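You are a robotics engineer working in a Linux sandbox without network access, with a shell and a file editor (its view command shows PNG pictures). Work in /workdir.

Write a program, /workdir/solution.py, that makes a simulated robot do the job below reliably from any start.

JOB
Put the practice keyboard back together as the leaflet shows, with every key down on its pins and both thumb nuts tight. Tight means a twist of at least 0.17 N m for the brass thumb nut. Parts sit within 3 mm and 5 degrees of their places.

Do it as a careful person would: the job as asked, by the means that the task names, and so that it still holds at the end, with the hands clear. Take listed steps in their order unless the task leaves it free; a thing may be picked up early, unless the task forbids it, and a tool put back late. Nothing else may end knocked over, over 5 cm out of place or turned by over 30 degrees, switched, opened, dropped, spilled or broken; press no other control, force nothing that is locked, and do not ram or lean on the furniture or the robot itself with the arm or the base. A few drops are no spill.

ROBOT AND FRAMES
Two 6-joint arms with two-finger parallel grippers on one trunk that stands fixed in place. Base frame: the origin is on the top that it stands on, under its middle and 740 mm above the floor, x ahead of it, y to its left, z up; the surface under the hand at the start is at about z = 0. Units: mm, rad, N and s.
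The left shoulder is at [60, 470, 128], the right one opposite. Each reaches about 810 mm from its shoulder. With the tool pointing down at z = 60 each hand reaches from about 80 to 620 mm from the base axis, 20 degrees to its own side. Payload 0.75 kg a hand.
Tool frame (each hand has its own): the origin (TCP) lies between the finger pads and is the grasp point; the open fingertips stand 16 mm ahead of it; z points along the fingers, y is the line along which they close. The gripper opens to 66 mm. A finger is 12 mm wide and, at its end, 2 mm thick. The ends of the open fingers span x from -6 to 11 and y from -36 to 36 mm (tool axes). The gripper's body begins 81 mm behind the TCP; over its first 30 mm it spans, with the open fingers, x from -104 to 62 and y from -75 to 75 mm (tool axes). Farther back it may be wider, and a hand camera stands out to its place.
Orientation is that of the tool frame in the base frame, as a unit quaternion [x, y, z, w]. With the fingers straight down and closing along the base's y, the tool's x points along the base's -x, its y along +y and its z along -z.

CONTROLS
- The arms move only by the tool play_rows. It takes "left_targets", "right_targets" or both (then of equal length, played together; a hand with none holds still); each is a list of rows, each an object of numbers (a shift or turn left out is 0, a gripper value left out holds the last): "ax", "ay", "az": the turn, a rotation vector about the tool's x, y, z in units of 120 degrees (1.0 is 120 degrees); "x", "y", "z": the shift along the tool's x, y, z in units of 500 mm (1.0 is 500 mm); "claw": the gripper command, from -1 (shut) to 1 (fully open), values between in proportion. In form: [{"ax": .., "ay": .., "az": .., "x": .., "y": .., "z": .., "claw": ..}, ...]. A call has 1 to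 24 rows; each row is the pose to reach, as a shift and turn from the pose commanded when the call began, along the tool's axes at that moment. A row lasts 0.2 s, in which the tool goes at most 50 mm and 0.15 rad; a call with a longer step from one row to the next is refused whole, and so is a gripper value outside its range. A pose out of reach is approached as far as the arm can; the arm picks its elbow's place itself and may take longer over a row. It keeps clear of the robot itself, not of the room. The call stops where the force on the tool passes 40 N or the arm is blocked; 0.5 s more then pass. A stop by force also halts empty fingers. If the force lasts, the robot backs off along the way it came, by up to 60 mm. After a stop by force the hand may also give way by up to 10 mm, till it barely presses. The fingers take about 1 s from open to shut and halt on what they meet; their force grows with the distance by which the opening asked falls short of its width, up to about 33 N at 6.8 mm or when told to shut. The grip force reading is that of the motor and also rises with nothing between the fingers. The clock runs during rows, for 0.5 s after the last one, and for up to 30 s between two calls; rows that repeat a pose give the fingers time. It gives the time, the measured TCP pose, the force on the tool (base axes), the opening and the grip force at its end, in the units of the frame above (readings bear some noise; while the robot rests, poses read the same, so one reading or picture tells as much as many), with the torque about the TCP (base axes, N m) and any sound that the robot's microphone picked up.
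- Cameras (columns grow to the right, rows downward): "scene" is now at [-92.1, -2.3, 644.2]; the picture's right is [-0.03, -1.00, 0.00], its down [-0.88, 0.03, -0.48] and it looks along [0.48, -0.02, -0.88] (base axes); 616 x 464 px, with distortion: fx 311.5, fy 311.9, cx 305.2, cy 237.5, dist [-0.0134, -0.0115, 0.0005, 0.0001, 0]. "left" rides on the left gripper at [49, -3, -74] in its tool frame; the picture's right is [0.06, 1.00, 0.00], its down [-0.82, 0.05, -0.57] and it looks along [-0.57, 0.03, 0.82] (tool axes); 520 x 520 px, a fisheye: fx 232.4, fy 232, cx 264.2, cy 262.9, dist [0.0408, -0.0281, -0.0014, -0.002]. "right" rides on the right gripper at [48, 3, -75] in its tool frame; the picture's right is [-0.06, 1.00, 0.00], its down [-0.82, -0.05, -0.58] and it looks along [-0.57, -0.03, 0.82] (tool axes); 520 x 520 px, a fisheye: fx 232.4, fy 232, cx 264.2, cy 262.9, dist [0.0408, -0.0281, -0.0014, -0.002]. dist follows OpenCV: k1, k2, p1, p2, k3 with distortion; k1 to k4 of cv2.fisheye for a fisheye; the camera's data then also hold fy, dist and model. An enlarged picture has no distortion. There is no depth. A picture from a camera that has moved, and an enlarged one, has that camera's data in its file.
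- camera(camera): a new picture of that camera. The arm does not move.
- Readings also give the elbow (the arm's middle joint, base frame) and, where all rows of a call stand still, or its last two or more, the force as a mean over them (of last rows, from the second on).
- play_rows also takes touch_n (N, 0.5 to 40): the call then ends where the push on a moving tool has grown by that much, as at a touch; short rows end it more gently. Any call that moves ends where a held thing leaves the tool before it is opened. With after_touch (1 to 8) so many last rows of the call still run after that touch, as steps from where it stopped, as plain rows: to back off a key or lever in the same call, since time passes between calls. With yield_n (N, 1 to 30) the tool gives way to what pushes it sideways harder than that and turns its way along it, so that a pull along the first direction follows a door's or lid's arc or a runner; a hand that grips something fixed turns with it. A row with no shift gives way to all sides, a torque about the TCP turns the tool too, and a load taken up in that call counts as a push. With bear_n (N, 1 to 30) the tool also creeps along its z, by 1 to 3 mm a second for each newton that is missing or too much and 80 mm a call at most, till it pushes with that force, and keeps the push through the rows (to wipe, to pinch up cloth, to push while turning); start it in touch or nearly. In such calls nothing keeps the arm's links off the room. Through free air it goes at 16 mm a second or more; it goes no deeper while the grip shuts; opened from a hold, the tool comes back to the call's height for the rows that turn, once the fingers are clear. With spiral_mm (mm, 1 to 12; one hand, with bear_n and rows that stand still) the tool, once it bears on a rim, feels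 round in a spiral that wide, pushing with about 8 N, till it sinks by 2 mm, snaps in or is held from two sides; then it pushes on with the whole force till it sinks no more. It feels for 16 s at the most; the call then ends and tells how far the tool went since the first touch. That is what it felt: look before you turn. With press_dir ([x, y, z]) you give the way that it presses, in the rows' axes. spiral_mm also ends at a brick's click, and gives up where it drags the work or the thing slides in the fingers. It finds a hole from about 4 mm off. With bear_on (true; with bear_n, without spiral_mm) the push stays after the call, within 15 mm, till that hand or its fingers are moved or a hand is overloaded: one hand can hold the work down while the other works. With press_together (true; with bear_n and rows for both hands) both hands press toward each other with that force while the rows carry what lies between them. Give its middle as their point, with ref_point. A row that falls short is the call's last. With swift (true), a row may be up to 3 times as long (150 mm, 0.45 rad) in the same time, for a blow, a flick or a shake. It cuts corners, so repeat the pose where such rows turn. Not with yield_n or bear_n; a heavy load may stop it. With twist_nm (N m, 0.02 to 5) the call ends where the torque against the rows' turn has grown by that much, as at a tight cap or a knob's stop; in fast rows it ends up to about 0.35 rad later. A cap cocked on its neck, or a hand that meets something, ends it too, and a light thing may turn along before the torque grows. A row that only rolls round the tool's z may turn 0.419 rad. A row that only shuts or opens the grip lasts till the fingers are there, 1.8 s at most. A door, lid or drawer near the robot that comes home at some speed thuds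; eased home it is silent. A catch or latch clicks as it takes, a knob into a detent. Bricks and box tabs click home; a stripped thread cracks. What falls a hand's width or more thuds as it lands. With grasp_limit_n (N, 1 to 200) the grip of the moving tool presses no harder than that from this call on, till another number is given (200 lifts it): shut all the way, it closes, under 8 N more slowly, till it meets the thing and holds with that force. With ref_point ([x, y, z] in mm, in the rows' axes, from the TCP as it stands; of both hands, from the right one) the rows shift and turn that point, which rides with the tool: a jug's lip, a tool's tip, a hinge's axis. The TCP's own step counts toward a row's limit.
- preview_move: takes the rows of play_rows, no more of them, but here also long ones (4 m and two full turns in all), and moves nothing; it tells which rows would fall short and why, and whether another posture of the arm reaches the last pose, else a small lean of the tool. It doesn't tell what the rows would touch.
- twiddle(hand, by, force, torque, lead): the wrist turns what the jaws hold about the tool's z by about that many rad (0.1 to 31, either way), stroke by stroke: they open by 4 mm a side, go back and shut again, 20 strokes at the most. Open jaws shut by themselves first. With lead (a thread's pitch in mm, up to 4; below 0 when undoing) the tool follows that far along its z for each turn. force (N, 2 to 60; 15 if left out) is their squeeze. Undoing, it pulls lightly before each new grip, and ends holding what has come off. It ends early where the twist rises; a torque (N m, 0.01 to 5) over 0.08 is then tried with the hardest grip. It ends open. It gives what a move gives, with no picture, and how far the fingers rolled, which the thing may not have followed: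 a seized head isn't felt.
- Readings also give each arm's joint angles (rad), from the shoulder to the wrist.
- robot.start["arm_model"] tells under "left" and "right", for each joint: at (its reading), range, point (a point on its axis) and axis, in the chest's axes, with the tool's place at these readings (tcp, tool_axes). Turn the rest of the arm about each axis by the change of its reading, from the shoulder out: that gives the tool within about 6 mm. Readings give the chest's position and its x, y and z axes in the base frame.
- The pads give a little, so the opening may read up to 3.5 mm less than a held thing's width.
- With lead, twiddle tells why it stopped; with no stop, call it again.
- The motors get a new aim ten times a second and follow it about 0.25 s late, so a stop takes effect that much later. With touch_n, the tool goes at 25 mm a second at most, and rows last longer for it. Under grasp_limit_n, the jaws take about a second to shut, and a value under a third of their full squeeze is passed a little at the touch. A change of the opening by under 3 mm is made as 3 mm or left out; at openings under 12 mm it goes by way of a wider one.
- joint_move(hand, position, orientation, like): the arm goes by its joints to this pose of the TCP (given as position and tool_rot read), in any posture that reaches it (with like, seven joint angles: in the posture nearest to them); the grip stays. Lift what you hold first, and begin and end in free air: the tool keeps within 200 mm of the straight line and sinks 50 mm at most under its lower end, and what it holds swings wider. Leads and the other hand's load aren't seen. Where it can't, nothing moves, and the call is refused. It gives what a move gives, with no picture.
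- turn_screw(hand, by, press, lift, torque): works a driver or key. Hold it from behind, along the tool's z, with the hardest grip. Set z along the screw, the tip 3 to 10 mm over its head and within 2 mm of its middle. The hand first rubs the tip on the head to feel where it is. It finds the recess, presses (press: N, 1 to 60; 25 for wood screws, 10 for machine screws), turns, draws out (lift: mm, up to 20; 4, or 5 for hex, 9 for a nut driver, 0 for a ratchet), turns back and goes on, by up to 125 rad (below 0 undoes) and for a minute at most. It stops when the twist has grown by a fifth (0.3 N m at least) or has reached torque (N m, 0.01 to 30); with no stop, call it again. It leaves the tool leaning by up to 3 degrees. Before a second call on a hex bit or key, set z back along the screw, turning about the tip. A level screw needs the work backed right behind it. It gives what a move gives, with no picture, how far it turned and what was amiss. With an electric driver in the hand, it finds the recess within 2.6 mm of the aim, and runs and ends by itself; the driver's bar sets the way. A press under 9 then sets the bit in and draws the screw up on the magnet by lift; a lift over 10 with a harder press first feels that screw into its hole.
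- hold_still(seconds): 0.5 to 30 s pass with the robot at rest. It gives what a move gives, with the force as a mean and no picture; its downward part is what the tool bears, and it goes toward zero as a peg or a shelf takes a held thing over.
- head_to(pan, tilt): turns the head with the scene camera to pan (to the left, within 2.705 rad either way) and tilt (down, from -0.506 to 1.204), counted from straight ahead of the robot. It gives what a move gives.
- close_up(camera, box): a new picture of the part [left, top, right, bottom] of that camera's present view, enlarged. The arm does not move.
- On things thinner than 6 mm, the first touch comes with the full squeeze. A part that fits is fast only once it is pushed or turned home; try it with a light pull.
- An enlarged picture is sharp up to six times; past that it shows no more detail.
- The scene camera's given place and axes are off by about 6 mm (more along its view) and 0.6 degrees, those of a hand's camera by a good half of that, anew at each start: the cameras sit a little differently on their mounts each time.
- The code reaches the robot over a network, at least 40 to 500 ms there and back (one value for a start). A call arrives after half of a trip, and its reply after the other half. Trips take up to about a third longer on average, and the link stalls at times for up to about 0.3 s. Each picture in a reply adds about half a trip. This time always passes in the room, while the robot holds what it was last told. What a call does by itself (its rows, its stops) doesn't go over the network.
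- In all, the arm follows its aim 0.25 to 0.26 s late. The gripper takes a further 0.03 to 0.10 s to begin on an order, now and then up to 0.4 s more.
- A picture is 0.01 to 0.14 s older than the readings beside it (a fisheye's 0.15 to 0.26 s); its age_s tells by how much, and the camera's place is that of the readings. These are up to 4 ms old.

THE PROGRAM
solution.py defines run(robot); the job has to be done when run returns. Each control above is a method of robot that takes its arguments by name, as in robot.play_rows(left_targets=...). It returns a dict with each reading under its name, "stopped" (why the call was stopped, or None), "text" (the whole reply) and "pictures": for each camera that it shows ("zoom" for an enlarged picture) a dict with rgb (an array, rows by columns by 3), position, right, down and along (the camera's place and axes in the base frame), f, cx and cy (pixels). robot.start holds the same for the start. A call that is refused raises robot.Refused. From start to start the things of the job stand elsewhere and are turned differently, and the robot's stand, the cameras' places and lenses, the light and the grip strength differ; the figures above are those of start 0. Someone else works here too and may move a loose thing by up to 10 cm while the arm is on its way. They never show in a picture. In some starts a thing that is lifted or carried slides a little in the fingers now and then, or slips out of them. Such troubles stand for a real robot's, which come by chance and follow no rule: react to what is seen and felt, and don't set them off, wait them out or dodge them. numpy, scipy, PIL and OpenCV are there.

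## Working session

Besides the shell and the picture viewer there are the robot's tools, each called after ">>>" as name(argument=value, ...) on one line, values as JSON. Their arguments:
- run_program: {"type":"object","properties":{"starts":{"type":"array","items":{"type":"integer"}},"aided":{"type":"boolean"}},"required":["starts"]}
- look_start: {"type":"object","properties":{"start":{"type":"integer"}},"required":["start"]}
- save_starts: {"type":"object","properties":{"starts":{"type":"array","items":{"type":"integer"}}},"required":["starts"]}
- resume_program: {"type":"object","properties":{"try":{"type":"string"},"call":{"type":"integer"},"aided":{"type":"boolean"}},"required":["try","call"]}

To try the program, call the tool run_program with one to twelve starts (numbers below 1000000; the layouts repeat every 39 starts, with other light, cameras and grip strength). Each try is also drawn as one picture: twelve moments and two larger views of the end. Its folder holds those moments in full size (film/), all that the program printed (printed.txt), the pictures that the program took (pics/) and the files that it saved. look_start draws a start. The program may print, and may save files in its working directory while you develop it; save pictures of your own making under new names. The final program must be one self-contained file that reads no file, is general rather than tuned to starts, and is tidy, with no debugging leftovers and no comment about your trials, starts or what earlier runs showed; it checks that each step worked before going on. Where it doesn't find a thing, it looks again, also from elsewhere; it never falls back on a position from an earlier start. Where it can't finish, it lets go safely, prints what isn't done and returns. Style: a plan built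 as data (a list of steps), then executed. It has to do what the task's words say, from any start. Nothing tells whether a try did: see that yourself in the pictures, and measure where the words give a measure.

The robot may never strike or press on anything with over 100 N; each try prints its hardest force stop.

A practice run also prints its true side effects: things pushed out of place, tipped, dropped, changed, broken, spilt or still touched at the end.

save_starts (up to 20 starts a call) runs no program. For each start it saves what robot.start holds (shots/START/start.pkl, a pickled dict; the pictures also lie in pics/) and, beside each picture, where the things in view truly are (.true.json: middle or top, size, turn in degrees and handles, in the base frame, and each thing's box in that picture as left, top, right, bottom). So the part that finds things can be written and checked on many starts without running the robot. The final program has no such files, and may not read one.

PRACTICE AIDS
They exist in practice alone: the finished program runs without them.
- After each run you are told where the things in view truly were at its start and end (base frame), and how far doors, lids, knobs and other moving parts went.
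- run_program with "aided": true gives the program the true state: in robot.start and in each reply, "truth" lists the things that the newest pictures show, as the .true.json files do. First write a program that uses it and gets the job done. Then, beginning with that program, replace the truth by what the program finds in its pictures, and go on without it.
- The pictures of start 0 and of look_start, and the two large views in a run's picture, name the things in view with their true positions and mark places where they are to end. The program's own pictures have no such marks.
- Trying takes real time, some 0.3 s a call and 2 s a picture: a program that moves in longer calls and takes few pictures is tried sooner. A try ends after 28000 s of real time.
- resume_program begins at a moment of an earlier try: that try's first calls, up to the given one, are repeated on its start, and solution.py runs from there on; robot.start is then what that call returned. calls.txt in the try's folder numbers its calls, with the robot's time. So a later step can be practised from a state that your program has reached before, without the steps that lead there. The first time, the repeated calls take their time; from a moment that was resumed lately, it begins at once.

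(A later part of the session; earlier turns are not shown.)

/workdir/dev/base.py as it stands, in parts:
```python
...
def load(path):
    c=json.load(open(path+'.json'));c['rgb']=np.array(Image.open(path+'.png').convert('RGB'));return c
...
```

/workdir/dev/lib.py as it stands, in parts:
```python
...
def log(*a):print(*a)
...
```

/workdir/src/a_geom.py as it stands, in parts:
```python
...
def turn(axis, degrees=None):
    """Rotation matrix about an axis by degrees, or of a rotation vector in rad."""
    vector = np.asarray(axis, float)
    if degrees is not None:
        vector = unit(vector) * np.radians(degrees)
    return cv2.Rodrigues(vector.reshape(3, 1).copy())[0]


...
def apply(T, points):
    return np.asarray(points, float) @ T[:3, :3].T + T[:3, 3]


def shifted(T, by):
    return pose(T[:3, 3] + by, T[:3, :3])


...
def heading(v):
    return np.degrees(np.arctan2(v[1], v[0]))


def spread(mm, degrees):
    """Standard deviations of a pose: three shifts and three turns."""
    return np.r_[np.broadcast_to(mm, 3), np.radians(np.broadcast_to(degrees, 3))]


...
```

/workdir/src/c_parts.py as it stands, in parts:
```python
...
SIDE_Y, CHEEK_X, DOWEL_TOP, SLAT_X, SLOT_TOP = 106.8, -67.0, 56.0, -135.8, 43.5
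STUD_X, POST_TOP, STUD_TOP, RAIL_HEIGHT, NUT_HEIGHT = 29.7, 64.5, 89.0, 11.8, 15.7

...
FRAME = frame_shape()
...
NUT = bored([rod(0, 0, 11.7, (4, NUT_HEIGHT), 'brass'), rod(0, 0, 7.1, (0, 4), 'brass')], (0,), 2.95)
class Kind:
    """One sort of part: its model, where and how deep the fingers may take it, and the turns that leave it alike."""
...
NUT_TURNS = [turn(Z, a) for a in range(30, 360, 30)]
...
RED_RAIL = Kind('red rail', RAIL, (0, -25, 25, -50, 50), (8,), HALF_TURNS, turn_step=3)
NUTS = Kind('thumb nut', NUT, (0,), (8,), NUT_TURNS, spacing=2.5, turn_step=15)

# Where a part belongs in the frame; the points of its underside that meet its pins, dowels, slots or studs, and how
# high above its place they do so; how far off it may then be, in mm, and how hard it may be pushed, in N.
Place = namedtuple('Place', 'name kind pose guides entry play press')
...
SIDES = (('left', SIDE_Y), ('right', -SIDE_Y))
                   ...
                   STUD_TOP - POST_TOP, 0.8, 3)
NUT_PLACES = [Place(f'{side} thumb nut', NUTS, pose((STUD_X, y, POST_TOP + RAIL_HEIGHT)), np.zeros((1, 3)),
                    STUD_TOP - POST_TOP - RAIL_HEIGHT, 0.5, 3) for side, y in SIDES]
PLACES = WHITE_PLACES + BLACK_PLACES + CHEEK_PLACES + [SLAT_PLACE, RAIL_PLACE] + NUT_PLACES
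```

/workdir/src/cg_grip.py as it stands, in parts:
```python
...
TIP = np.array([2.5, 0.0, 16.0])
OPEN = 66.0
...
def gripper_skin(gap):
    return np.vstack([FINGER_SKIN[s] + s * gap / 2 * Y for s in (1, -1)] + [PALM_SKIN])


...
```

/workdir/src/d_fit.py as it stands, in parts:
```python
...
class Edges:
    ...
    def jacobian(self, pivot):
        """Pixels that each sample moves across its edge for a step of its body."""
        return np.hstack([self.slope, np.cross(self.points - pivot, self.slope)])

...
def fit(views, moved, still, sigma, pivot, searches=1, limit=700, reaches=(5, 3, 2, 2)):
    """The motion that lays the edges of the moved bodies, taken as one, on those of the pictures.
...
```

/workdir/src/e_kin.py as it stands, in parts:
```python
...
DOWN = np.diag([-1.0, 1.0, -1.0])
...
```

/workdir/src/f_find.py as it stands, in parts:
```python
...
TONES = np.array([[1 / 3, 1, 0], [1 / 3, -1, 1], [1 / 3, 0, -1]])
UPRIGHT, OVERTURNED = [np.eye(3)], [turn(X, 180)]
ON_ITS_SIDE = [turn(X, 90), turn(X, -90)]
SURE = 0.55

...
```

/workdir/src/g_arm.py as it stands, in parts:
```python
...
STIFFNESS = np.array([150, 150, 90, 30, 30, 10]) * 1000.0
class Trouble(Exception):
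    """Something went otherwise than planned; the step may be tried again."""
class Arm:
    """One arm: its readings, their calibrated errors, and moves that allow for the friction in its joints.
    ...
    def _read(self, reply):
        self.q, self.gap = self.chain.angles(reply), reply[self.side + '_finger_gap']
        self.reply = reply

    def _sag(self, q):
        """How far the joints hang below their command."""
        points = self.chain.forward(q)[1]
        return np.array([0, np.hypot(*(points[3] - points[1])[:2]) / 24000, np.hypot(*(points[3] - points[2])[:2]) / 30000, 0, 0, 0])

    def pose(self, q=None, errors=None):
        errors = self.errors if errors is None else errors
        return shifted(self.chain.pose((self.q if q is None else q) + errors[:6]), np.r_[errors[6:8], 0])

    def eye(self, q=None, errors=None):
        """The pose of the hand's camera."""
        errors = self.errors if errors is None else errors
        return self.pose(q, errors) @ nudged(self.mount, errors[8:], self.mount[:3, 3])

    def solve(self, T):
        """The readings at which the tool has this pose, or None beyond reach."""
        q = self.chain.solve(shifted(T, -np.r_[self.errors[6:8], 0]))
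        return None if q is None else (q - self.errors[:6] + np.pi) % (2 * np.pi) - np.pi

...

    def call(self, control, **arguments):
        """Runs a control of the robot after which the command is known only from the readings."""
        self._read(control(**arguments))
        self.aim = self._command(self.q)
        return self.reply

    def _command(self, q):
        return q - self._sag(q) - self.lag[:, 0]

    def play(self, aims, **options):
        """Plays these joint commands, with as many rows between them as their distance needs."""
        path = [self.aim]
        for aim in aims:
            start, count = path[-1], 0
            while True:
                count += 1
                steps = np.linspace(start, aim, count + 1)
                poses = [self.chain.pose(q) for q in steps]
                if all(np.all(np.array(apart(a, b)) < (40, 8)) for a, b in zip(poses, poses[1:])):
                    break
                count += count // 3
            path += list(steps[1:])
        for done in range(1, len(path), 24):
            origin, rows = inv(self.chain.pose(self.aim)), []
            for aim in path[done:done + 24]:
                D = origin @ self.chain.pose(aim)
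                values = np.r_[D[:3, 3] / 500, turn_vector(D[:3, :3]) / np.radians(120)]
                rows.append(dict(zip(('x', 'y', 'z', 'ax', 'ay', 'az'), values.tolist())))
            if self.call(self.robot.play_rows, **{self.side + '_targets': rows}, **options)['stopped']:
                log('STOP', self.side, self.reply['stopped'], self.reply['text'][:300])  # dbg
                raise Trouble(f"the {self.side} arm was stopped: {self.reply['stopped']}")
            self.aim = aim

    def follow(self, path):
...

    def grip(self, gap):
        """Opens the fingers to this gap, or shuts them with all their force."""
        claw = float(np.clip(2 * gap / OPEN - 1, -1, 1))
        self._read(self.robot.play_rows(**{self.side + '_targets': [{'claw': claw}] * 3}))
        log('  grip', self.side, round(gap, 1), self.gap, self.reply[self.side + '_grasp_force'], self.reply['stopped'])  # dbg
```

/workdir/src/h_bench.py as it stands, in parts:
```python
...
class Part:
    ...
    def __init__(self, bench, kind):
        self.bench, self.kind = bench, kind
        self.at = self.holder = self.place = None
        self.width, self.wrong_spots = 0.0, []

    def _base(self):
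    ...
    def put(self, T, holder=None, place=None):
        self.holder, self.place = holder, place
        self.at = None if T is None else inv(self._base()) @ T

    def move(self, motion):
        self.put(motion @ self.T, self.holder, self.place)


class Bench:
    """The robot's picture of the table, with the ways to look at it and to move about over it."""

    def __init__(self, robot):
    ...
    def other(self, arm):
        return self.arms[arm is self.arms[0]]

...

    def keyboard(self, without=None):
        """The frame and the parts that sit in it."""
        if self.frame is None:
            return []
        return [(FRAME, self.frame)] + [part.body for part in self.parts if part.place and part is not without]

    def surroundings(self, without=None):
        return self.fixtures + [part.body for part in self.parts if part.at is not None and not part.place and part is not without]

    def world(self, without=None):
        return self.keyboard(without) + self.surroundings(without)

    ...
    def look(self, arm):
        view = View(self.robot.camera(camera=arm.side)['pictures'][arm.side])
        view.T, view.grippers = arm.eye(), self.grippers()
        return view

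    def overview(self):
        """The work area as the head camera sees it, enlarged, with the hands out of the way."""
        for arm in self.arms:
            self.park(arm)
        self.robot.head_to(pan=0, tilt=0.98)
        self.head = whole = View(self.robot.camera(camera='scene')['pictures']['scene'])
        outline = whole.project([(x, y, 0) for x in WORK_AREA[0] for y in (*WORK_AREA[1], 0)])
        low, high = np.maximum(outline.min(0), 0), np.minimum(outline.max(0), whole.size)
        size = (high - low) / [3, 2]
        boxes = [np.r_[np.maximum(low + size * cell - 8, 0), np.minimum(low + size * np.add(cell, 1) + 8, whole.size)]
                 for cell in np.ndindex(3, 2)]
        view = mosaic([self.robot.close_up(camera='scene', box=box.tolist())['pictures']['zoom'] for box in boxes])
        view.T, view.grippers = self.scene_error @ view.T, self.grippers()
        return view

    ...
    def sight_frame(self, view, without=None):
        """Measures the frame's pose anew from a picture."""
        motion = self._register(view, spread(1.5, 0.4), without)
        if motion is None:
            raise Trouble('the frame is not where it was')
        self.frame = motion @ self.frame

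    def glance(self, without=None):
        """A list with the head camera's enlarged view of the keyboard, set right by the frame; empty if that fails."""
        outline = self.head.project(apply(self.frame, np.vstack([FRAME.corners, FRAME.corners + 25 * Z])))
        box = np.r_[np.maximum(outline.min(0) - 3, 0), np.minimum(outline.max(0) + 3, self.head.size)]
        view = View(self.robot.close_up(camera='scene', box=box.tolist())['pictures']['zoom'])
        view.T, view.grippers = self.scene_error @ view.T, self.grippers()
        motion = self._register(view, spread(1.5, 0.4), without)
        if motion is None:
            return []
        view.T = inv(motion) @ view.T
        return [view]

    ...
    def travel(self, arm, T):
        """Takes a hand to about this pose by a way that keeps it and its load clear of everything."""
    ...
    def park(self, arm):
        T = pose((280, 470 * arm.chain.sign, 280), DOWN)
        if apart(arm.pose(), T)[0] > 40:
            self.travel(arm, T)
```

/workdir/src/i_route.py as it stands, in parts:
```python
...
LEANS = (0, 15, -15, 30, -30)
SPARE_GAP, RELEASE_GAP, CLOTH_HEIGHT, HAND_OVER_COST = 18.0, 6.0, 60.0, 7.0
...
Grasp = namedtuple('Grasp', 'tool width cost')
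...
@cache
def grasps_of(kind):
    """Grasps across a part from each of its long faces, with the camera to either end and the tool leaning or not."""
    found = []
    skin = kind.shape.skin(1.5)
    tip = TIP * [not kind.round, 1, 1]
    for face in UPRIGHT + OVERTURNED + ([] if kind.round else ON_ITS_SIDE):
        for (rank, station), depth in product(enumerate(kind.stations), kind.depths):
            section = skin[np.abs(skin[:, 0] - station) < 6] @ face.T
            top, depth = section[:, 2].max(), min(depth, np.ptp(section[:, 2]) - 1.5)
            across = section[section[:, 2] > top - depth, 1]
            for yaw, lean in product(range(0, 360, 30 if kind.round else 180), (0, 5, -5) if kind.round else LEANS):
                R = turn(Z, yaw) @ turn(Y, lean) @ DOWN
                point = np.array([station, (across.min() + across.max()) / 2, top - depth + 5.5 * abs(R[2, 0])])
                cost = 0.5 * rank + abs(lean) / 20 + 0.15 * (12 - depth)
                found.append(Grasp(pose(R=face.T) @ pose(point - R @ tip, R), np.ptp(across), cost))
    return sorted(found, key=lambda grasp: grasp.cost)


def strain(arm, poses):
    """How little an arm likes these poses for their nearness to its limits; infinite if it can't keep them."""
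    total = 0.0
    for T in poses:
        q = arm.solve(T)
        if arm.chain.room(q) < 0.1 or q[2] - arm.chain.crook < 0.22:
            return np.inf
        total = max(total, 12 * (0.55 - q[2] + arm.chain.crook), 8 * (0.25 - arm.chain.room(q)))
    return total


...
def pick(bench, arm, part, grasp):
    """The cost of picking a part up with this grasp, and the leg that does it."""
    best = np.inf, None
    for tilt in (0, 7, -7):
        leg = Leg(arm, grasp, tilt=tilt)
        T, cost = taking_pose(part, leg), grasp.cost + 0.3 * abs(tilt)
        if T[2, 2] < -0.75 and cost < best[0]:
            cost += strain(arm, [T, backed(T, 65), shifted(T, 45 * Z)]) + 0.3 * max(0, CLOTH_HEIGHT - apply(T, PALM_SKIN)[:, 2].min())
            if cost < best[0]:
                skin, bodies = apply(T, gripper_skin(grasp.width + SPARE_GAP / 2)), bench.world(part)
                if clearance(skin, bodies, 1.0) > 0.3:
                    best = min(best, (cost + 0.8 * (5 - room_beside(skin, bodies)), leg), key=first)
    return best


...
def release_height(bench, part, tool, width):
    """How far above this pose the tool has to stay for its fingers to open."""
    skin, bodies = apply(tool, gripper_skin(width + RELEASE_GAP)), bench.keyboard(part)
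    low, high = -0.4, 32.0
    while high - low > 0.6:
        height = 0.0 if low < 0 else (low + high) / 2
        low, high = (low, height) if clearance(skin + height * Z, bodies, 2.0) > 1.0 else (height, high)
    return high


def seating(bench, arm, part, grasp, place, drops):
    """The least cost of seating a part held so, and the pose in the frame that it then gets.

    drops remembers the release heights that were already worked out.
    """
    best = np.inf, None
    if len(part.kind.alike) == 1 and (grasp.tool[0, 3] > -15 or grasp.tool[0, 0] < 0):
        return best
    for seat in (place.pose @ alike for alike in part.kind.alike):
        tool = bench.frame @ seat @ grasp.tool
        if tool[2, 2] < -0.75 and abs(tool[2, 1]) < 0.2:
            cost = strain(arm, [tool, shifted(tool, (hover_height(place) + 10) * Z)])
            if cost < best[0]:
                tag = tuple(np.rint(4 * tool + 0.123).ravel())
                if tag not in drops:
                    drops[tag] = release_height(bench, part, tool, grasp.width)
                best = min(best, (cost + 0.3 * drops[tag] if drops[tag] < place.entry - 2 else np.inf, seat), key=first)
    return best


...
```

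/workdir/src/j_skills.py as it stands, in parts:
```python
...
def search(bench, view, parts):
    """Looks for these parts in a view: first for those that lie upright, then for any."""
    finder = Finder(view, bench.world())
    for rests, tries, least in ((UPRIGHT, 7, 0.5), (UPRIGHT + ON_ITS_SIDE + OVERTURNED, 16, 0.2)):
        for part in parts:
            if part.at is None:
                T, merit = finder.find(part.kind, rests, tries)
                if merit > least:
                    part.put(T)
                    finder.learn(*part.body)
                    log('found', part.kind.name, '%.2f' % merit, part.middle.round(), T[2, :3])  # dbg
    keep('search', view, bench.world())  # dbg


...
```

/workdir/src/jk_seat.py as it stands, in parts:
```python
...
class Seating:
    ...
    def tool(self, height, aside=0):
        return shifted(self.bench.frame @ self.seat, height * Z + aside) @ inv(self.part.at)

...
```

```bash
cd /workdir && cut -c1-230 runs/027_start35/log.txt && cat dev/x9.py && cat lg
```

```text
 618 [[ 0.   0.   0.   0.   0.   0. ]
 [ 5.8 12.5  8.8  2.2  2.5  5. ]]
 618 [[ 0.   0.   0.   0.   0.   0. ]
 [ 5.8 12.5  8.8  2.2  2.5  5. ]]
 618 ['stopped', 'text', 't', 'left_position', 'left_tool_rot', 'left_ft_force', 'left_mean force', 'left_wrist_torque', 'left_finger_gap', 'left_grasp_force', 'left_joint angles', 'left_elbow', 'right_position', 'right_tool_rot',
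 618 lag 0.029149714357764367
 625   grip left 34 34.3 0.1 None
 625 [418.9   90.23 100.1 ]
 630   grip left 0 21.3 32.7 None
 634 step 0.010 lag 0.007 21.3 [-0.17, -0.14, -0.18] []
 638 step 0.021 lag 0.003 21.3 [0.0, -0.08, -0.18] []
 642 step 0.031 lag -0.002 21.3 [0.06, -0.03, -0.22] []
 646 step 0.047 lag -0.001 21.3 [0.07, 0.01, -0.24] []
 650 step 0.061 lag -0.002 21.3 [0.09, 0.06, -0.23] []
 654 step 0.075 lag -0.003 21.3 [0.07, 0.05, -0.22] []
 658 step 0.091 lag -0.002 21.3 [-0.12, -0.11, -0.25] []
 662 step 0.105 lag -0.003 21.3 [0.0, 0.06, -0.27] []
 667 step 0.119 lag -0.004 21.3 [0.01, 0.06, -0.25] []
 671 step 0.134 lag -0.004 21.3 [-0.13, -0.18, -0.31] []
 675 step 0.150 lag -0.003 21.3 [0.03, 0.07, -0.27] []
 679 step 0.166 lag -0.002 21.3 [-0.13, -0.21, -0.25] []
 683 step 0.181 lag -0.002 21.3 [0.09, 0.04, -0.21] []
 687 step 0.195 lag -0.003 21.3 [0.05, 0.11, -0.21] []
 692 step 0.215 lag 0.002 21.3 [-0.11, -0.06, -0.22] []
 696 step 0.234 lag 0.006 21.3 [-0.05, 0.0, -0.11] []
 700 step 0.244 lag 0.001 21.3 [-0.04, 0.19, -0.18] []
 704 step 0.265 lag 0.007 21.3 [-0.04, 0.11, -0.2] []
 708 step 0.277 lag 0.004 21.3 [-0.05, 0.13, -0.16] []
 712 step 0.291 lag 0.003 21.3 [-0.07, 0.05, -0.15] []
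 716 step 0.309 lag 0.006 21.3 [-0.02, 0.12, -0.17] []
 720 step 0.319 lag 0.001 21.3 [-0.05, 0.14, -0.16] []
 728   grip left 34 34.3 0.0 None
 730   glide left None [ 1.28 -1.58  5.7  -0.77 -0.63  0.77] [-0. -7. -6.  1. -3. 13.] F [-1.7, 0.3, -1.6]
 731   glide left None [ 0.26  0.61  2.87 -0.12 -0.31  0.32] [-0. -6.  2. -2. -0.  5.] F [-2.9, 3.2, -0.8]
 732   glide left None [ 0.65 -0.74  5.98 -0.47 -0.44 -0.09] [  0.  -6. -10.  -0.   4.  -2.] F [-6.6, 6.5, -2.3]
 733   glide left None [ 0.35 -0.26  0.9  -0.31 -0.26  0.13] [-0. -5.  5.  0. -8.  2.] F [2.6, -2.3, 2.7]
 734   glide left None [-0.72  0.8   2.    0.06  0.04  0.08] [ 0. -4.  1. -0.  5.  1.] F [-3.4, 4.4, -0.5]
 736   glide left None [ 0.61 -0.47  3.46 -0.27 -0.22  0.05] [-0. -3. -7.  0.  3.  0.] F [1.1, -1.8, 1.7]
RESUME=('024_start35',20)
def tail(r): return [l for l in r['text'].split('\n') if not l.startswith(('left_','right_','chest','head','t:','left joints'))]
def run(robot):
    robot=Counted(robot);bench=resumed(robot)
    for arm in bench.arms: arm._read(robot.start);arm.aim=arm._command(arm.q)
    arm=bench.arms[0];place=NUT_PLACES[0]
    nut=min((p for p in bench.parts if p.kind is NUTS),key=lambda p:-p.T[1,3])
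    nut.put(shifted(bench.frame@place.pose,5.5*Z),place=place)
    def see():
        v=bench.look(arm);bench.sight_frame(v,nut);s=bench.sight([v]+bench.glance(nut),nut,spread((.7,.7,1.5),.5))
        log('NUT %.2f'%s,(inv(place.pose)@nut.at)[:3,3],'in tool',(inv(arm.pose())@nut.T)[:3,3],'frame',bench.frame[:3,3],robot.n)
    def roll(to,step,**o):
        by=-arm.chain.sign*(to-arm.aim[5]);n=int(abs(by)/step)+1
        for k in range(0,n,24):
            m=min(24,n-k)
            r=robot.play_rows(left_targets=[{'az':by/n*(i+1)/np.radians(120)} for i in range(m)],**o);arm._read(r)
            arm.aim[5]-=arm.chain.sign*by/n*m
            log('roll',arm.q[5].round(3),arm.pose()[:3,3],'gap',arm.gap,'F',r['left_ft_force'],'M',r['left_wrist_torque'],r['stopped'],tail(r))
            if r['stopped']: arm.aim=arm._command(arm.q);break
        return r['stopped']
    see();arm.play([arm.aim+3*arm.chain.jacobian(arm.q)[1][2]/STIFFNESS])
    for k in range(9):
        h=(inv(place.pose)@nut.at)[2,3]
        if roll(-2.7,0.4 if h>2.2 else 0.12,twist_nm=0.12): break
        arm.follow([arm.q]);arm.grip(34);roll(2.7,0.4);see()
        T=arm.pose();c=apply(nut.T,(0,0,7));T=shifted(T,c-apply(T,(0,0,16)))
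        arm.glide(shifted(T,4*Z));arm.glide(T);log('in tool',(inv(arm.pose())@nut.T)[:3,3]);arm.grip(0)
        if abs(arm.gap-22)>3: return
    see()
    for k in range(14):
        r=robot.play_rows(left_targets=[{'az':0.02/np.radians(120)}]*3);arm._read(r);log('step','%.3f'%arm.q[5],arm.gap,r['left_wrist_torque'],tail(r),robot.n)
        if abs(r['left_wrist_torque'][2])>0.36: break
    r=arm.call(robot.twiddle,hand='left',by=1.0,force=15,torque=0.25,lead=1.0);log(arm.q[5],r['left_wrist_torque'],tail(r));see()
#!/bin/bash
# lg run [grep -v pattern]: compact log
cut -c1-${W:-170} /workdir/runs/$1/log.txt | grep -v "${2:-glide\|travel\|  frame \|grip }" | sed 's/^ *//;s/  */ /g' | awk '/^[0-9]+ \[k[0-9]+\]/{printf " %s",$2;next}{printf "\n%s",$0}'; echo
```

```bash
cd /workdir && grep -h SEATED runs/020_start35/log.txt runs/020_start1/log.txt runs/020_start12/log.txt runs/023_start35/log.txt | cut -c1-150; cat dev/lib.py; cat dev/found.py; python - <<'E'
import pickle
s=pickle.load(open('shots/0/start.pkl','rb'))
print(s['arm_model']['left']['range'], s['arm_model']['left']['tcp'])
E
ls shots | wc -l; ls runs/015_start0 | head -30; nproc
```

```text
 347  SEATED white key C 0.91 [ 0.4  -0.36 -0.75  0.4  -0.55 -0.74]
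 442  SEATED white key D 0.91 [1.17 0.68 1.09 1.17 0.53 0.13]
 529  SEATED white key E 0.91 [ 0.09 -0.09  0.63  0.09 -0.14  0.44]
 634  SEATED white key F 0.88 [-0.41 -0.26 -1.06 -0.39  0.49  0.9 ]
 732  SEATED white key G 0.88 [ 0.13 -0.28  1.09  0.13 -0.23  0.67]
 813  SEATED white key A 0.93 [ 0.15 -0.23  0.11  0.15 -0.3  -0.25]
 948  SEATED white key B 0.88 [-0.27  0.39  0.44 -0.27  0.28  0.38]
1027  SEATED white key top C 0.93 [-0.38 -0.56 -0.22 -0.38 -0.51 -0.29]
1107  SEATED black key C sharp 0.66 [ 0.44  0.09 -0.77  0.45  1.04 -0.53]
1188  SEATED black key D sharp 0.59 [-0.2   1.05  1.93 -0.19  2.37  1.81]
1281  SEATED black key F sharp 0.70 [ 0.15 -0.28 -0.35  0.15 -0.52 -0.48]
1358  SEATED black key G sharp 0.69 [ 0.25  0.39 -2.31  0.26  0.99 -1.47]
1449  SEATED black key A sharp 0.67 [-0.    0.64  0.11 -0.    1.02  0.12]
1545  SEATED left cheek 0.70 [ 0.08 -0.52 -1.62  0.07 -0.69 -0.56]
1622  SEATED right cheek 0.61 [-0.09 -0.8   1.75 -0.09 -0.8   2.04]
1677  SEATED front slat 0.82 [-0.08 -0.04 -0.56  0.24 -0.04 -0.81]
 333  SEATED white key C 0.92 [-0.27  0.3  -0.68 -0.27  0.47 -0.68]
 460  SEATED white key D 0.84 [ 1.24 -0.33  1.56  1.26 -0.41 -0.25]
 590  SEATED white key E 0.84 [-0.18 -0.33  1.02 -0.18 -0.5   0.59]
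 670  SEATED white key F 0.93 [-0.79  0.05 -1.67 -0.77  0.19 -0.  ]
 745  SEATED white key G 0.91 [ 0.46 -0.22  0.45  0.46  0.01 -0.08]
 825  SEATED white key A 0.83 [ 0.4   0.07  1.46  0.41 -0.32  0.15]
 896  SEATED white key B 0.92 [0.39 0.42 0.53 0.39 0.1  0.16]
 989  SEATED white key top C 0.91 [ 0.77 -0.41 -0.73  0.77 -0.49 -0.21]
1061  SEATED black key C sharp 0.61 [ 0.29 -0.21  1.44  0.29  0.04  1.11]
1150  SEATED black key D sharp 0.59 [ 0.92 -0.21  0.41  0.93 -0.03  0.06]
1240  SEATED black key F sharp 0.71 [-0.6   0.19  0.57 -0.6   0.93  1.01]
1340  SEATED black key G sharp 0.69 [-0.46 -1.05  1.38 -0.46 -1.01  1.48]
1422  SEATED black key A sharp 0.56 [ 0.03 -0.17  0.04  0.03  0.48  0.14]
1532  SEATED left cheek 0.56 [0.49 0.3  1.54 0.49 0.24 1.21]
1657  SEATED right cheek 0.91 [-0.74 -0.22  0.56 -0.75  0.04  0.48]
1765  SEATED front slat 0.51 [-0.17 -0.01 -1.62  0.82 -0.02 -1.52]
 340  SEATED white key C 0.92 [-0.88 -0.1  -0.06 -0.88  0.13 -0.62]
 433  SEATED white key D 0.90 [-0.11  0.38  0.9  -0.11  0.01  0.28]
 124  SEATED red rail 0.66 [-0.62 -0.06  0.96 -0.17 -0.06  0.24]
import glob,pickle,json,sys,time
for _f in sorted(glob.glob('/workdir/src/*.py')): exec(compile(open(_f).read(),_f,'exec'))
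from PIL import Image
def log(*a):print(*a)
def keep(*a,**k):pass
np.set_printoptions(precision=2,suppress=True,linewidth=200)
def loadpic(path):
    path=path[:-4] if path.endswith('.png') else path
    c=json.load(open(path+'.json'));c['rgb']=np.array(Image.open(path+'.png').convert('RGB'));return c
def overlay(view,world,bodies=None,scale=2,gain=1.0,colour=(0,255,255),box=None):
    im=np.clip(cv2.resize(view.rgb,None,fx=scale,fy=scale,interpolation=cv2.INTER_CUBIC).astype(float)*gain,0,255).astype(np.uint8)
    bodies=[i for i in range(len(world)) if world[i][0].owner is not None] if bodies is None else bodies
    if len(bodies):
        e=Edges(view,[world[i] for i in bodies]+[w for i,w in enumerate(world) if i not in bodies]+view.grippers,len(bodies),pitch=3,limit=6000)
        for p in e.pixels:
            u,v=np.rint((p+.5)*scale-.5).astype(int);im[v,u]=colour
            if scale>=3: im[v:v+2,u:u+2]=colour
    if box is not None: im=im[int(box[1]*scale):int(box[3]*scale),int(box[0]*scale):int(box[2]*scale)]
    return im
def sheet(ims,cols,out='/workdir/pics/tmp.png',scale=1):
    h=max(i.shape[0] for i in ims);w=max(i.shape[1] for i in ims);rows=-(-len(ims)//cols)
    M=np.zeros((h*rows,w*cols,3),np.uint8)
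    for k,i in enumerate(ims):M[k//cols*h:k//cols*h+i.shape[0],k%cols*w:k%cols*w+i.shape[1]]=i
    if scale!=1:M=cv2.resize(M,None,fx=scale,fy=scale,interpolation=cv2.INTER_AREA)
    Image.fromarray(M).save(out)
MAT0=Shape([box((-161,161),(-428,428),(0,8),'mat','wood',sharp=0)])
NAMES={'red-':0,'oran':1,'yell':2,'gree':3,'teal':4,'blue':5,'purp':6,'pink':7}
def truth_world(truth,y0):
    W=[(FRAME,pose((402.7,y0,0))),(MAT0,pose((331,y0,0)))]
    for t in truth:
        n=t['name'][:4]
        if t['tilt']>0: continue
        sh=WHITE_KEYS[NAMES[n]] if n in NAMES else {'blac':BLACK_KEY,'chee':CHEEK,'fron':SLAT}[n]
        R=turn(Z,t['yaw']+{'chee':90,'fron':0}.get(n,90))
        W.append((sh,pose(np.array(t['centre'])-R@sh.middle,R)))
        W[-1][1][2,3]=t['foot_top_z'][0]
    return W
def darkmask(view):
    g=cv2.GaussianBlur(view.rgb,(0,0),1.5).astype(float);d=((g.max(2)<62)&(g.max(2)-g.min(2)<22)).astype(np.uint8)
    d=cv2.morphologyEx(d,cv2.MORPH_OPEN,np.ones((3,3)))
    n,l=cv2.connectedComponents(d);m=l==l[505,260];m[:215]=0
    return cv2.dilate(m.astype(np.uint8),np.ones((11,11)))>0
def render(view,world,step=1):
    w,h=view.size;uv=np.stack(np.meshgrid(np.arange(0,w,step),np.arange(0,h,step)),-1)
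    r=view.rays(uv.reshape(-1,2));c=np.concatenate([trace(world,view.T[:3,3],r[i:i+20000])[3] for i in range(0,len(r),20000)])
    return (np.exp(c)-14).reshape(uv.shape[0],uv.shape[1],3).clip(0,255).astype(np.uint8)
def refine(items,shape,sig_pose,sig_face=1.0,reach=3,cam=False):
    """items: (views, world, body indices sharing one motion[, masks]); returns offsets of the faces of shape"""
    nf=len(shape.solids)*6;H=np.eye(nf)/sig_face**2;g=np.zeros(nf)
    for views,world,B in items:
        Js=[];Ks=[];os_=[];ws=[]
        for v in views:
            e=Edges(v,world+v.grippers,len(B),pitch=3,limit=3000)
            if not len(e):continue
            off,bel=e.match(reach);K=np.zeros((len(e),nf))
            for i in range(len(e)):
                sh,T=world[e.body[i]]
                if sh is not shape:continue
                s=e.sample[i];o=sh.owner[s];ed=sh.edge[s]
                sl=e.slope[i]@T[:3,:3]
                if ed<12:
                    ax=ed//4;sb,sc=divmod(ed%4,2);fa,fb=2*((ax+1)%3)+sb,2*((ax+2)%3)+sc
                    N=np.linalg.inv(np.array([sh.normals[o,fa],sh.normals[o,fb],sh.along[s]]))
                    K[i,6*o+fa]=sl@N[:,0];K[i,6*o+fb]=sl@N[:,1]
                else:
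                    r=unit((apply(inv(T),e.points[i])-sh.centre[o])*[1,1,0]);K[i,6*o]=sl@r;K[i,6*o+1]=sl[0];K[i,6*o+2]=sl[1]
                    if ed<14:K[i,6*o+4+ed-12]=sl[2]*(2*(ed-12)-1)
            Js.append(e.jacobian(world[B[0]][1][:3,3]));Ks.append(K);os_.append(off);ws.append(bel/(1+(off/1.5)**2)/np.hypot(.45,.12/e.scale)**2/6)
        if not Js:continue
        J,K,o,w=np.vstack(Js),np.vstack(Ks),np.concatenate(os_),np.concatenate(ws)
        A=np.linalg.inv(J.T@(J*w[:,None])+np.diag(sig_pose**-2.));C=K.T@(J*w[:,None])
        H+=K.T@(K*w[:,None])-C@A@C.T;g+=K.T@(w*o)-C@A@(J.T@(w*o))
    x=np.linalg.solve(H,g);sd=np.sqrt(np.diag(np.linalg.inv(H)))
    for i,s in enumerate(shape.solids):
        c=s.corners;lo,hi=c.reshape(8,3).min(0),c.reshape(8,3).max(0);d=x[6*i:6*i+6];u=sd[6*i:6*i+6]
        if s.round:print(i,s.top,'rod x %.2f y %.2f r %.2f z %.2f %.2f'%(shape.centre[i,0]+d[1],shape.centre[i,1]+d[2],shape.radius[i]+d[0],lo[2]-d[4],hi[2]+d[5]),'d',d[[1,2,0,4,5]],'sd',u[[1,2,0,4,5]])
        else:print(i,s.top,np.c_[lo-d[::2],hi+d[1::2]].ravel(),'d',d,'sd',u)
    return x
def mosaic0(tiles,f=900.):
    vs=[View(t) for t in tiles];span=np.array([[(-.5-v.c)/v.f,(v.size-.5-v.c)/v.f] for v in vs]).reshape(-1,2)
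    c=-span.min(0)*f;size=tuple((np.ptp(span,axis=0)*f).astype(int));rgb=np.zeros((size[1],size[0],3),np.uint8)
    for v in vs:
        M=np.c_[np.diag(f/v.f),c-v.c*f/v.f]
        cv2.warpAffine(v.rgb,M,size,rgb,cv2.INTER_LINEAR,cv2.BORDER_TRANSPARENT)
    return View(dict(tiles[0],rgb=rgb,f=f,cx=c[0],cy=c[1]))
Y0={0:-70,32:-70,1:80,25:80,28:80,36:80,4:30,11:30,17:30,22:30,30:30,38:30}
def kept(run,n):
    f=glob.glob(f'/workdir/runs/{run}/k{n:03d}_*.pkl')[0];d,W,G=pickle.load(open(f,'rb'));rgb=cv2.imdecode(d.pop('png'),1)
    v=View(dict(right=X,down=Y,along=Z,position=X,f=1,cx=0,cy=0,rgb=rgb));v.__dict__.update(d)
    v.grippers=[(eval(s),T) for s,T in G];return v,[(eval(s),T) for s,T in W]
exec(open('/workdir/dev/lib.py').read())
# found.py run scale n... : edge samples coloured by whether they are found
def found_im(v,W,scale,box=None,gain=1.5):
    e=Edges(v,W+v.grippers,1,limit=700);off,bel=e.match(2);noise=np.hypot(.45,.12/e.scale);f=bel*np.exp(-.5*(off/(2*noise))**2)
    im=np.clip(cv2.resize(v.rgb,None,fx=scale,fy=scale,interpolation=cv2.INTER_CUBIC).astype(float)*gain,0,255).astype(np.uint8)
    for p,g,s in zip(e.pixels,f,e.sharp):
        cv2.circle(im,tuple(np.rint((p+.5)*scale-.5).astype(int).tolist()),1 if s<.3 else 2,(0,255,0) if g>.5 else (255,255,0) if g>.25 else (255,0,0),-1)
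    lo=np.maximum(e.pixels.min(0)-15,0)*scale;hi=(e.pixels.max(0)+15)*scale
    return im[int(lo[1]):int(hi[1]),int(lo[0]):int(hi[0])]
if __name__=='__main__' and len(sys.argv)>3:
    sheet([found_im(*kept(sys.argv[1],int(n)),float(sys.argv[2])) for n in sys.argv[3:]],len(sys.argv)-3)
[[-3.05433, 3.05433], [-1.81514, 1.22173], [0.0, 0.0], [0.03491, 3.10669], [-3.05433, 3.05433], [-1.8326, 2.19911], [-3.05433, 3.05433]] [318.4, 153.9, 96.9]
39
calls.txt
film
film.png
log.txt
pics
printed.txt
rec.pkl
solution.py
2
```

```bash
cd /workdir && cp -r src src_v1 && python - <<'E'
import re
def sub(f, old, new, count=1):
    s=open(f).read()
    assert old in s, (f, old[:60])
    open(f,'w').write(s.replace(old,new,count))

# ---- parts
f='src/c_parts.py'
sub(f,"STUD_X, POST_TOP, STUD_TOP, RAIL_HEIGHT, NUT_HEIGHT = 29.7, 64.5, 89.0, 11.8, 15.7",
"STUD_X, POST_TOP, STUD_TOP, RAIL_HEIGHT = 29.7, 64.5, 89.0, 11.8\n"
"NUT_HEIGHT, NUT_HEAD, NUT_WIDTH, THREAD = 15.7, np.array([0, 0, 9.8]), 23.0, 6.0")
sub(f,"""NUTS = Kind('thumb nut', NUT, (0,), (8,), NUT_TURNS, spacing=2.5, turn_step=15)""",
"""NUTS = Kind('thumb nut', NUT, alike=NUT_TURNS, spacing=2.5, turn_step=15)""")
sub(f,"""NUT_PLACES = [Place(f'{side} thumb nut', NUTS, pose((STUD_X, y, POST_TOP + RAIL_HEIGHT)), np.zeros((1, 3)),
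                    STUD_TOP - POST_TOP - RAIL_HEIGHT, 0.5, 3) for side, y in SIDES]""",
"""NUT_PLACES = [Place(f'{side} thumb nut', NUTS, pose((STUD_X, y, POST_TOP + RAIL_HEIGHT + THREAD)), np.zeros((1, 3)),
                    STUD_TOP - POST_TOP - RAIL_HEIGHT - THREAD, 0.5, 3) for side, y in SIDES]""")
sub(f,"""# high above its place they do so; how far off it may then be, in mm, and how hard it may be pushed, in N.""",
"""# high above its place they do so; how far off it may then be, in mm, and how hard it may be pushed, in N.  A nut's
# place is where its thread begins.""")

# ---- arm
f='src/g_arm.py'
s=open(f).read()
a=s.index("    def call(self, control"); b=s.index("    def _command(self, q)")
s=s[:a]+'''    def _run(self, rows, **options):
        """Plays rows and tells why they were stopped, if they were; the robot then holds the pose that it reads."""
        self._read(self.robot.play_rows(**{self.side + '_targets': rows}, **options))
        if self.reply['stopped']:
            log('STOP', self.side, self.reply['stopped'], [l for l in self.reply['text'].split('\\n') if not l.startswith(('left', 'right', 'chest', 'head'))], self.reply[self.side + '_ft_force'], self.gap)  # dbg
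            self.aim, self.lag[:, 0] = self.q - 0.2 * self._sag(self.q), 0
            self.lag_doubt += np.diag([0.005, 0]) ** 2
        return self.reply['stopped']

'''+s[b:]
s=s.replace("def play(self, aims, **options):","def play(self, aims):")
a=s.index("            if self.call(self.robot.play_rows"); b=s.index("            self.aim = aim\n")
s=s[:a]+'''            if why := self._run(rows):
                raise Trouble(f'the {self.side} arm was stopped: {why}')
'''+s[b:]
s=s.replace('''        self._read(self.robot.play_rows(**{self.side + '_targets': [{'claw': claw}] * 3}))
''','''        self._run([{'claw': claw}] * 3)
''')
s=s.replace('''    def grip(self, gap):''','''    def bear_down(self, force):
        """Stays where it is, and bears down with this force in N."""
        self.play([self._command(self.q) - force * self.chain.jacobian(self.q)[1][2] / STIFFNESS])

    @property
    def rolled(self):
        """How far the tool is told to turn about its z, the way that tightens a nut."""
        return -self.chain.sign * self.aim[5]

    @property
    def twist(self):
        return self.reply[self.side + '_wrist_torque'][2]

    def roll(self, by, step, **options):
        """Turns the tool about its z in rows of up to this step; tells whether it was stopped on the way."""
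        count = int(abs(by) / step) + 1
        for done in range(0, count, 24):
            angles = by / count * np.arange(1, min(24, count - done) + 1)
            if self._run([{'az': angle / np.radians(120)} for angle in angles.tolist()], **options):
                return True
            self.aim = self.aim - self.chain.sign * angles[-1] * np.eye(6)[5]
        return False

    def grip(self, gap):''')
open(f,'w').write(s)

# ---- bench
f='src/h_bench.py'
sub(f,"        self.width, self.wrong_spots = 0.0, []\n","        self.width, self.losses, self.last_seen = 0.0, 0, None\n")
sub(f,"""        self.put(motion @ self.T, self.holder, self.place)
""","""        self.put(motion @ self.T, self.holder, self.place)

    def lose(self):
        self.last_seen, self.losses = self.middle, self.losses + 1
        self.put(None)
""")
sub(f,"""    def keyboard(self, without=None):""","""    def seated(self, place):
        return next((part for part in self.parts if part.place is place), None)

    def missing(self, kind=None):
        return [part for part in self.parts if part.at is None and kind in (None, part.kind)]

    def keyboard(self, without=None):""")
sub(f,"""    def overview(self):""","""    def peer(self, point, height=150.0):
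        \"\"\"An empty hand's view from straight above a point.\"\"\"
        arm = self.arms[int(point[1] < 0)]
        self.park(self.other(arm))
        self.travel(arm, pose((*point[:2], height), turn(Z, heading(arm.chain.shoulder - point)) @ turn(Y, 35) @ DOWN))
        arm.grip(OPEN)
        return self.look(arm)

    def overview(self):""")
sub(f,"""    def glance(self, without=None):""","""    def find_frame(self, view):
        \"\"\"Finds the frame again, in ever wider rings round where it was.\"\"\"
        pivot, rest = apply(self.frame, FRAME.middle), self.surroundings()
        for count in range(60):
            start = pose(16 * np.sqrt(count) * turn(Z, 137.5 * count)[0])
            result = fit([view], [(shape, start @ T) for shape, T in self.keyboard()], rest, spread((8, 8, 1), (0.2, 0.2, 3)),
                         apply(start, pivot), searches=3, limit=400)
            if result.score > 0.4:
                self.frame = result.motion @ start @ self.frame
                return self.sight_frame(view)
        raise Trouble('the frame was not found again')

    def glance(self, without=None):""")

# ---- grasps
f='src/i_route.py'
s=open(f).read()
a=s.index("@cache\ndef grasps_of"); b=s.index("def strain(")
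s=s[:a]+'''def nut_grasps():
    """Grasps across a nut's head: from above, and aslant for one that lies on its side."""
    for lean, yaw in product((0, 5, -5, 60, -60, 48, -48, 72, -72), range(0, 360, 30)):
        R = turn(Z, yaw) @ turn(Y, lean) @ DOWN
        yield Grasp(pose(NUT_HEAD - R @ (TIP - 4 * Z), R), NUT_WIDTH, abs(lean) / 20 + 2 * (lean < -10))


def bar_grasps(kind):
    """Grasps across a part from each of its long faces, with the camera to either end and the tool leaning or not."""
    skin = kind.shape.skin(1.5)
    for face, (rank, station), depth in product(ANY_FACE, enumerate(kind.stations), kind.depths):
        section = skin[np.abs(skin[:, 0] - station) < 6] @ face.T
        top, depth = section[:, 2].max(), min(depth, np.ptp(section[:, 2]) - 1.5)
        across = section[section[:, 2] > top - depth, 1]
        for yaw, lean in product((0, 180), LEANS):
            R = turn(Z, yaw) @ turn(Y, lean) @ DOWN
            point = np.array([station, (across.min() + across.max()) / 2, top - depth + 5.5 * abs(R[2, 0])])
            cost = 0.5 * rank + abs(lean) / 20 + 0.15 * (12 - depth)
            yield Grasp(pose(R=face.T) @ pose(point - R @ TIP, R), np.ptp(across), cost)


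@cache
def grasps_of(kind):
    return sorted(nut_grasps() if kind.round else bar_grasps(kind), key=lambda grasp: grasp.cost)


'''+s[b:]
s=s.replace("""        if T[2, 2] < -0.75 and cost < best[0]:
""","""        cost += 12 * abs((part.T @ grasp.tool)[2, 1])
        if T[2, 2] < -0.72 and cost < best[0]:
""")
s=s.replace("apply(tool, gripper_skin(width + RELEASE_GAP)), bench.keyboard(part)","apply(tool, gripper_skin(width + RELEASE_GAP)), bench.world(part)")
s=s.replace("        if tool[2, 2] < -0.75 and abs(tool[2, 1]) < 0.2:","        if tool[2, 2] < (-0.2 if part.kind.round else -0.75) and abs(tool[2, 1]) < 0.2:")
open(f,'w').write(s)

f='src/f_find.py'
sub(f,"""UPRIGHT, OVERTURNED = [np.eye(3)], [turn(X, 180)]
ON_ITS_SIDE = [turn(X, 90), turn(X, -90)]
""","""ANY_FACE = [turn(X, angle) for angle in (0, 90, -90, 180)]
UPRIGHT = ANY_FACE[:1]
""")
sub('src/j_skills.py',"UPRIGHT + ON_ITS_SIDE + OVERTURNED","ANY_FACE")
E
python - <<'E'
exec(open('/workdir/dev/lib.py').read())
import types
s=pickle.load(open('/workdir/shots/0/start.pkl','rb'))
R=types.SimpleNamespace(start=s)
for side,y in (('left',106.8),('right',-106.8)):
  arm=Arm(R,side)
  print(arm.chain.upper,arm.chain.fore,arm.chain.hand)
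  for y0 in (-70,-20,30,80):
    T=pose((432.4,y0+y,100),DOWN);q=arm.solve(T);print(side,y0,q,q is not None and (q[2]-arm.chain.crook),strain(arm,[T,shifted(T,30*Z)]))
E
```

```text
305.89207247001355 300.01709951267776 199.75349809202342
left -70 [0.86 0.91 0.55 0.   1.69 0.86] 0.35108094239965426 inf
left -20 [0.8  0.68 0.97 0.   1.49 0.8 ] 0.7719524888832486 0.0
left 30 [0.73 0.54 1.22 0.   1.39 0.73] 1.0223759949083306 0.0
left 80 [0.65 0.43 1.41 0.   1.31 0.65] 1.2096243839083525 0.0
305.84241040117377 300.0424136684679 199.7468898381149
right -70 [0.67 0.45 1.37 0.   1.32 0.67] 1.1764045633207956 0.0
right -20 [0.74 0.56 1.18 0.   1.4  0.74] 0.9793423930331602 0.0
right 30 [0.81 0.72 0.91 0.   1.52 0.81] 0.7103499613453139 0.0
right 80 [0.87 1.   0.36 0.   1.77 0.87] 0.16787439586643677 inf
```

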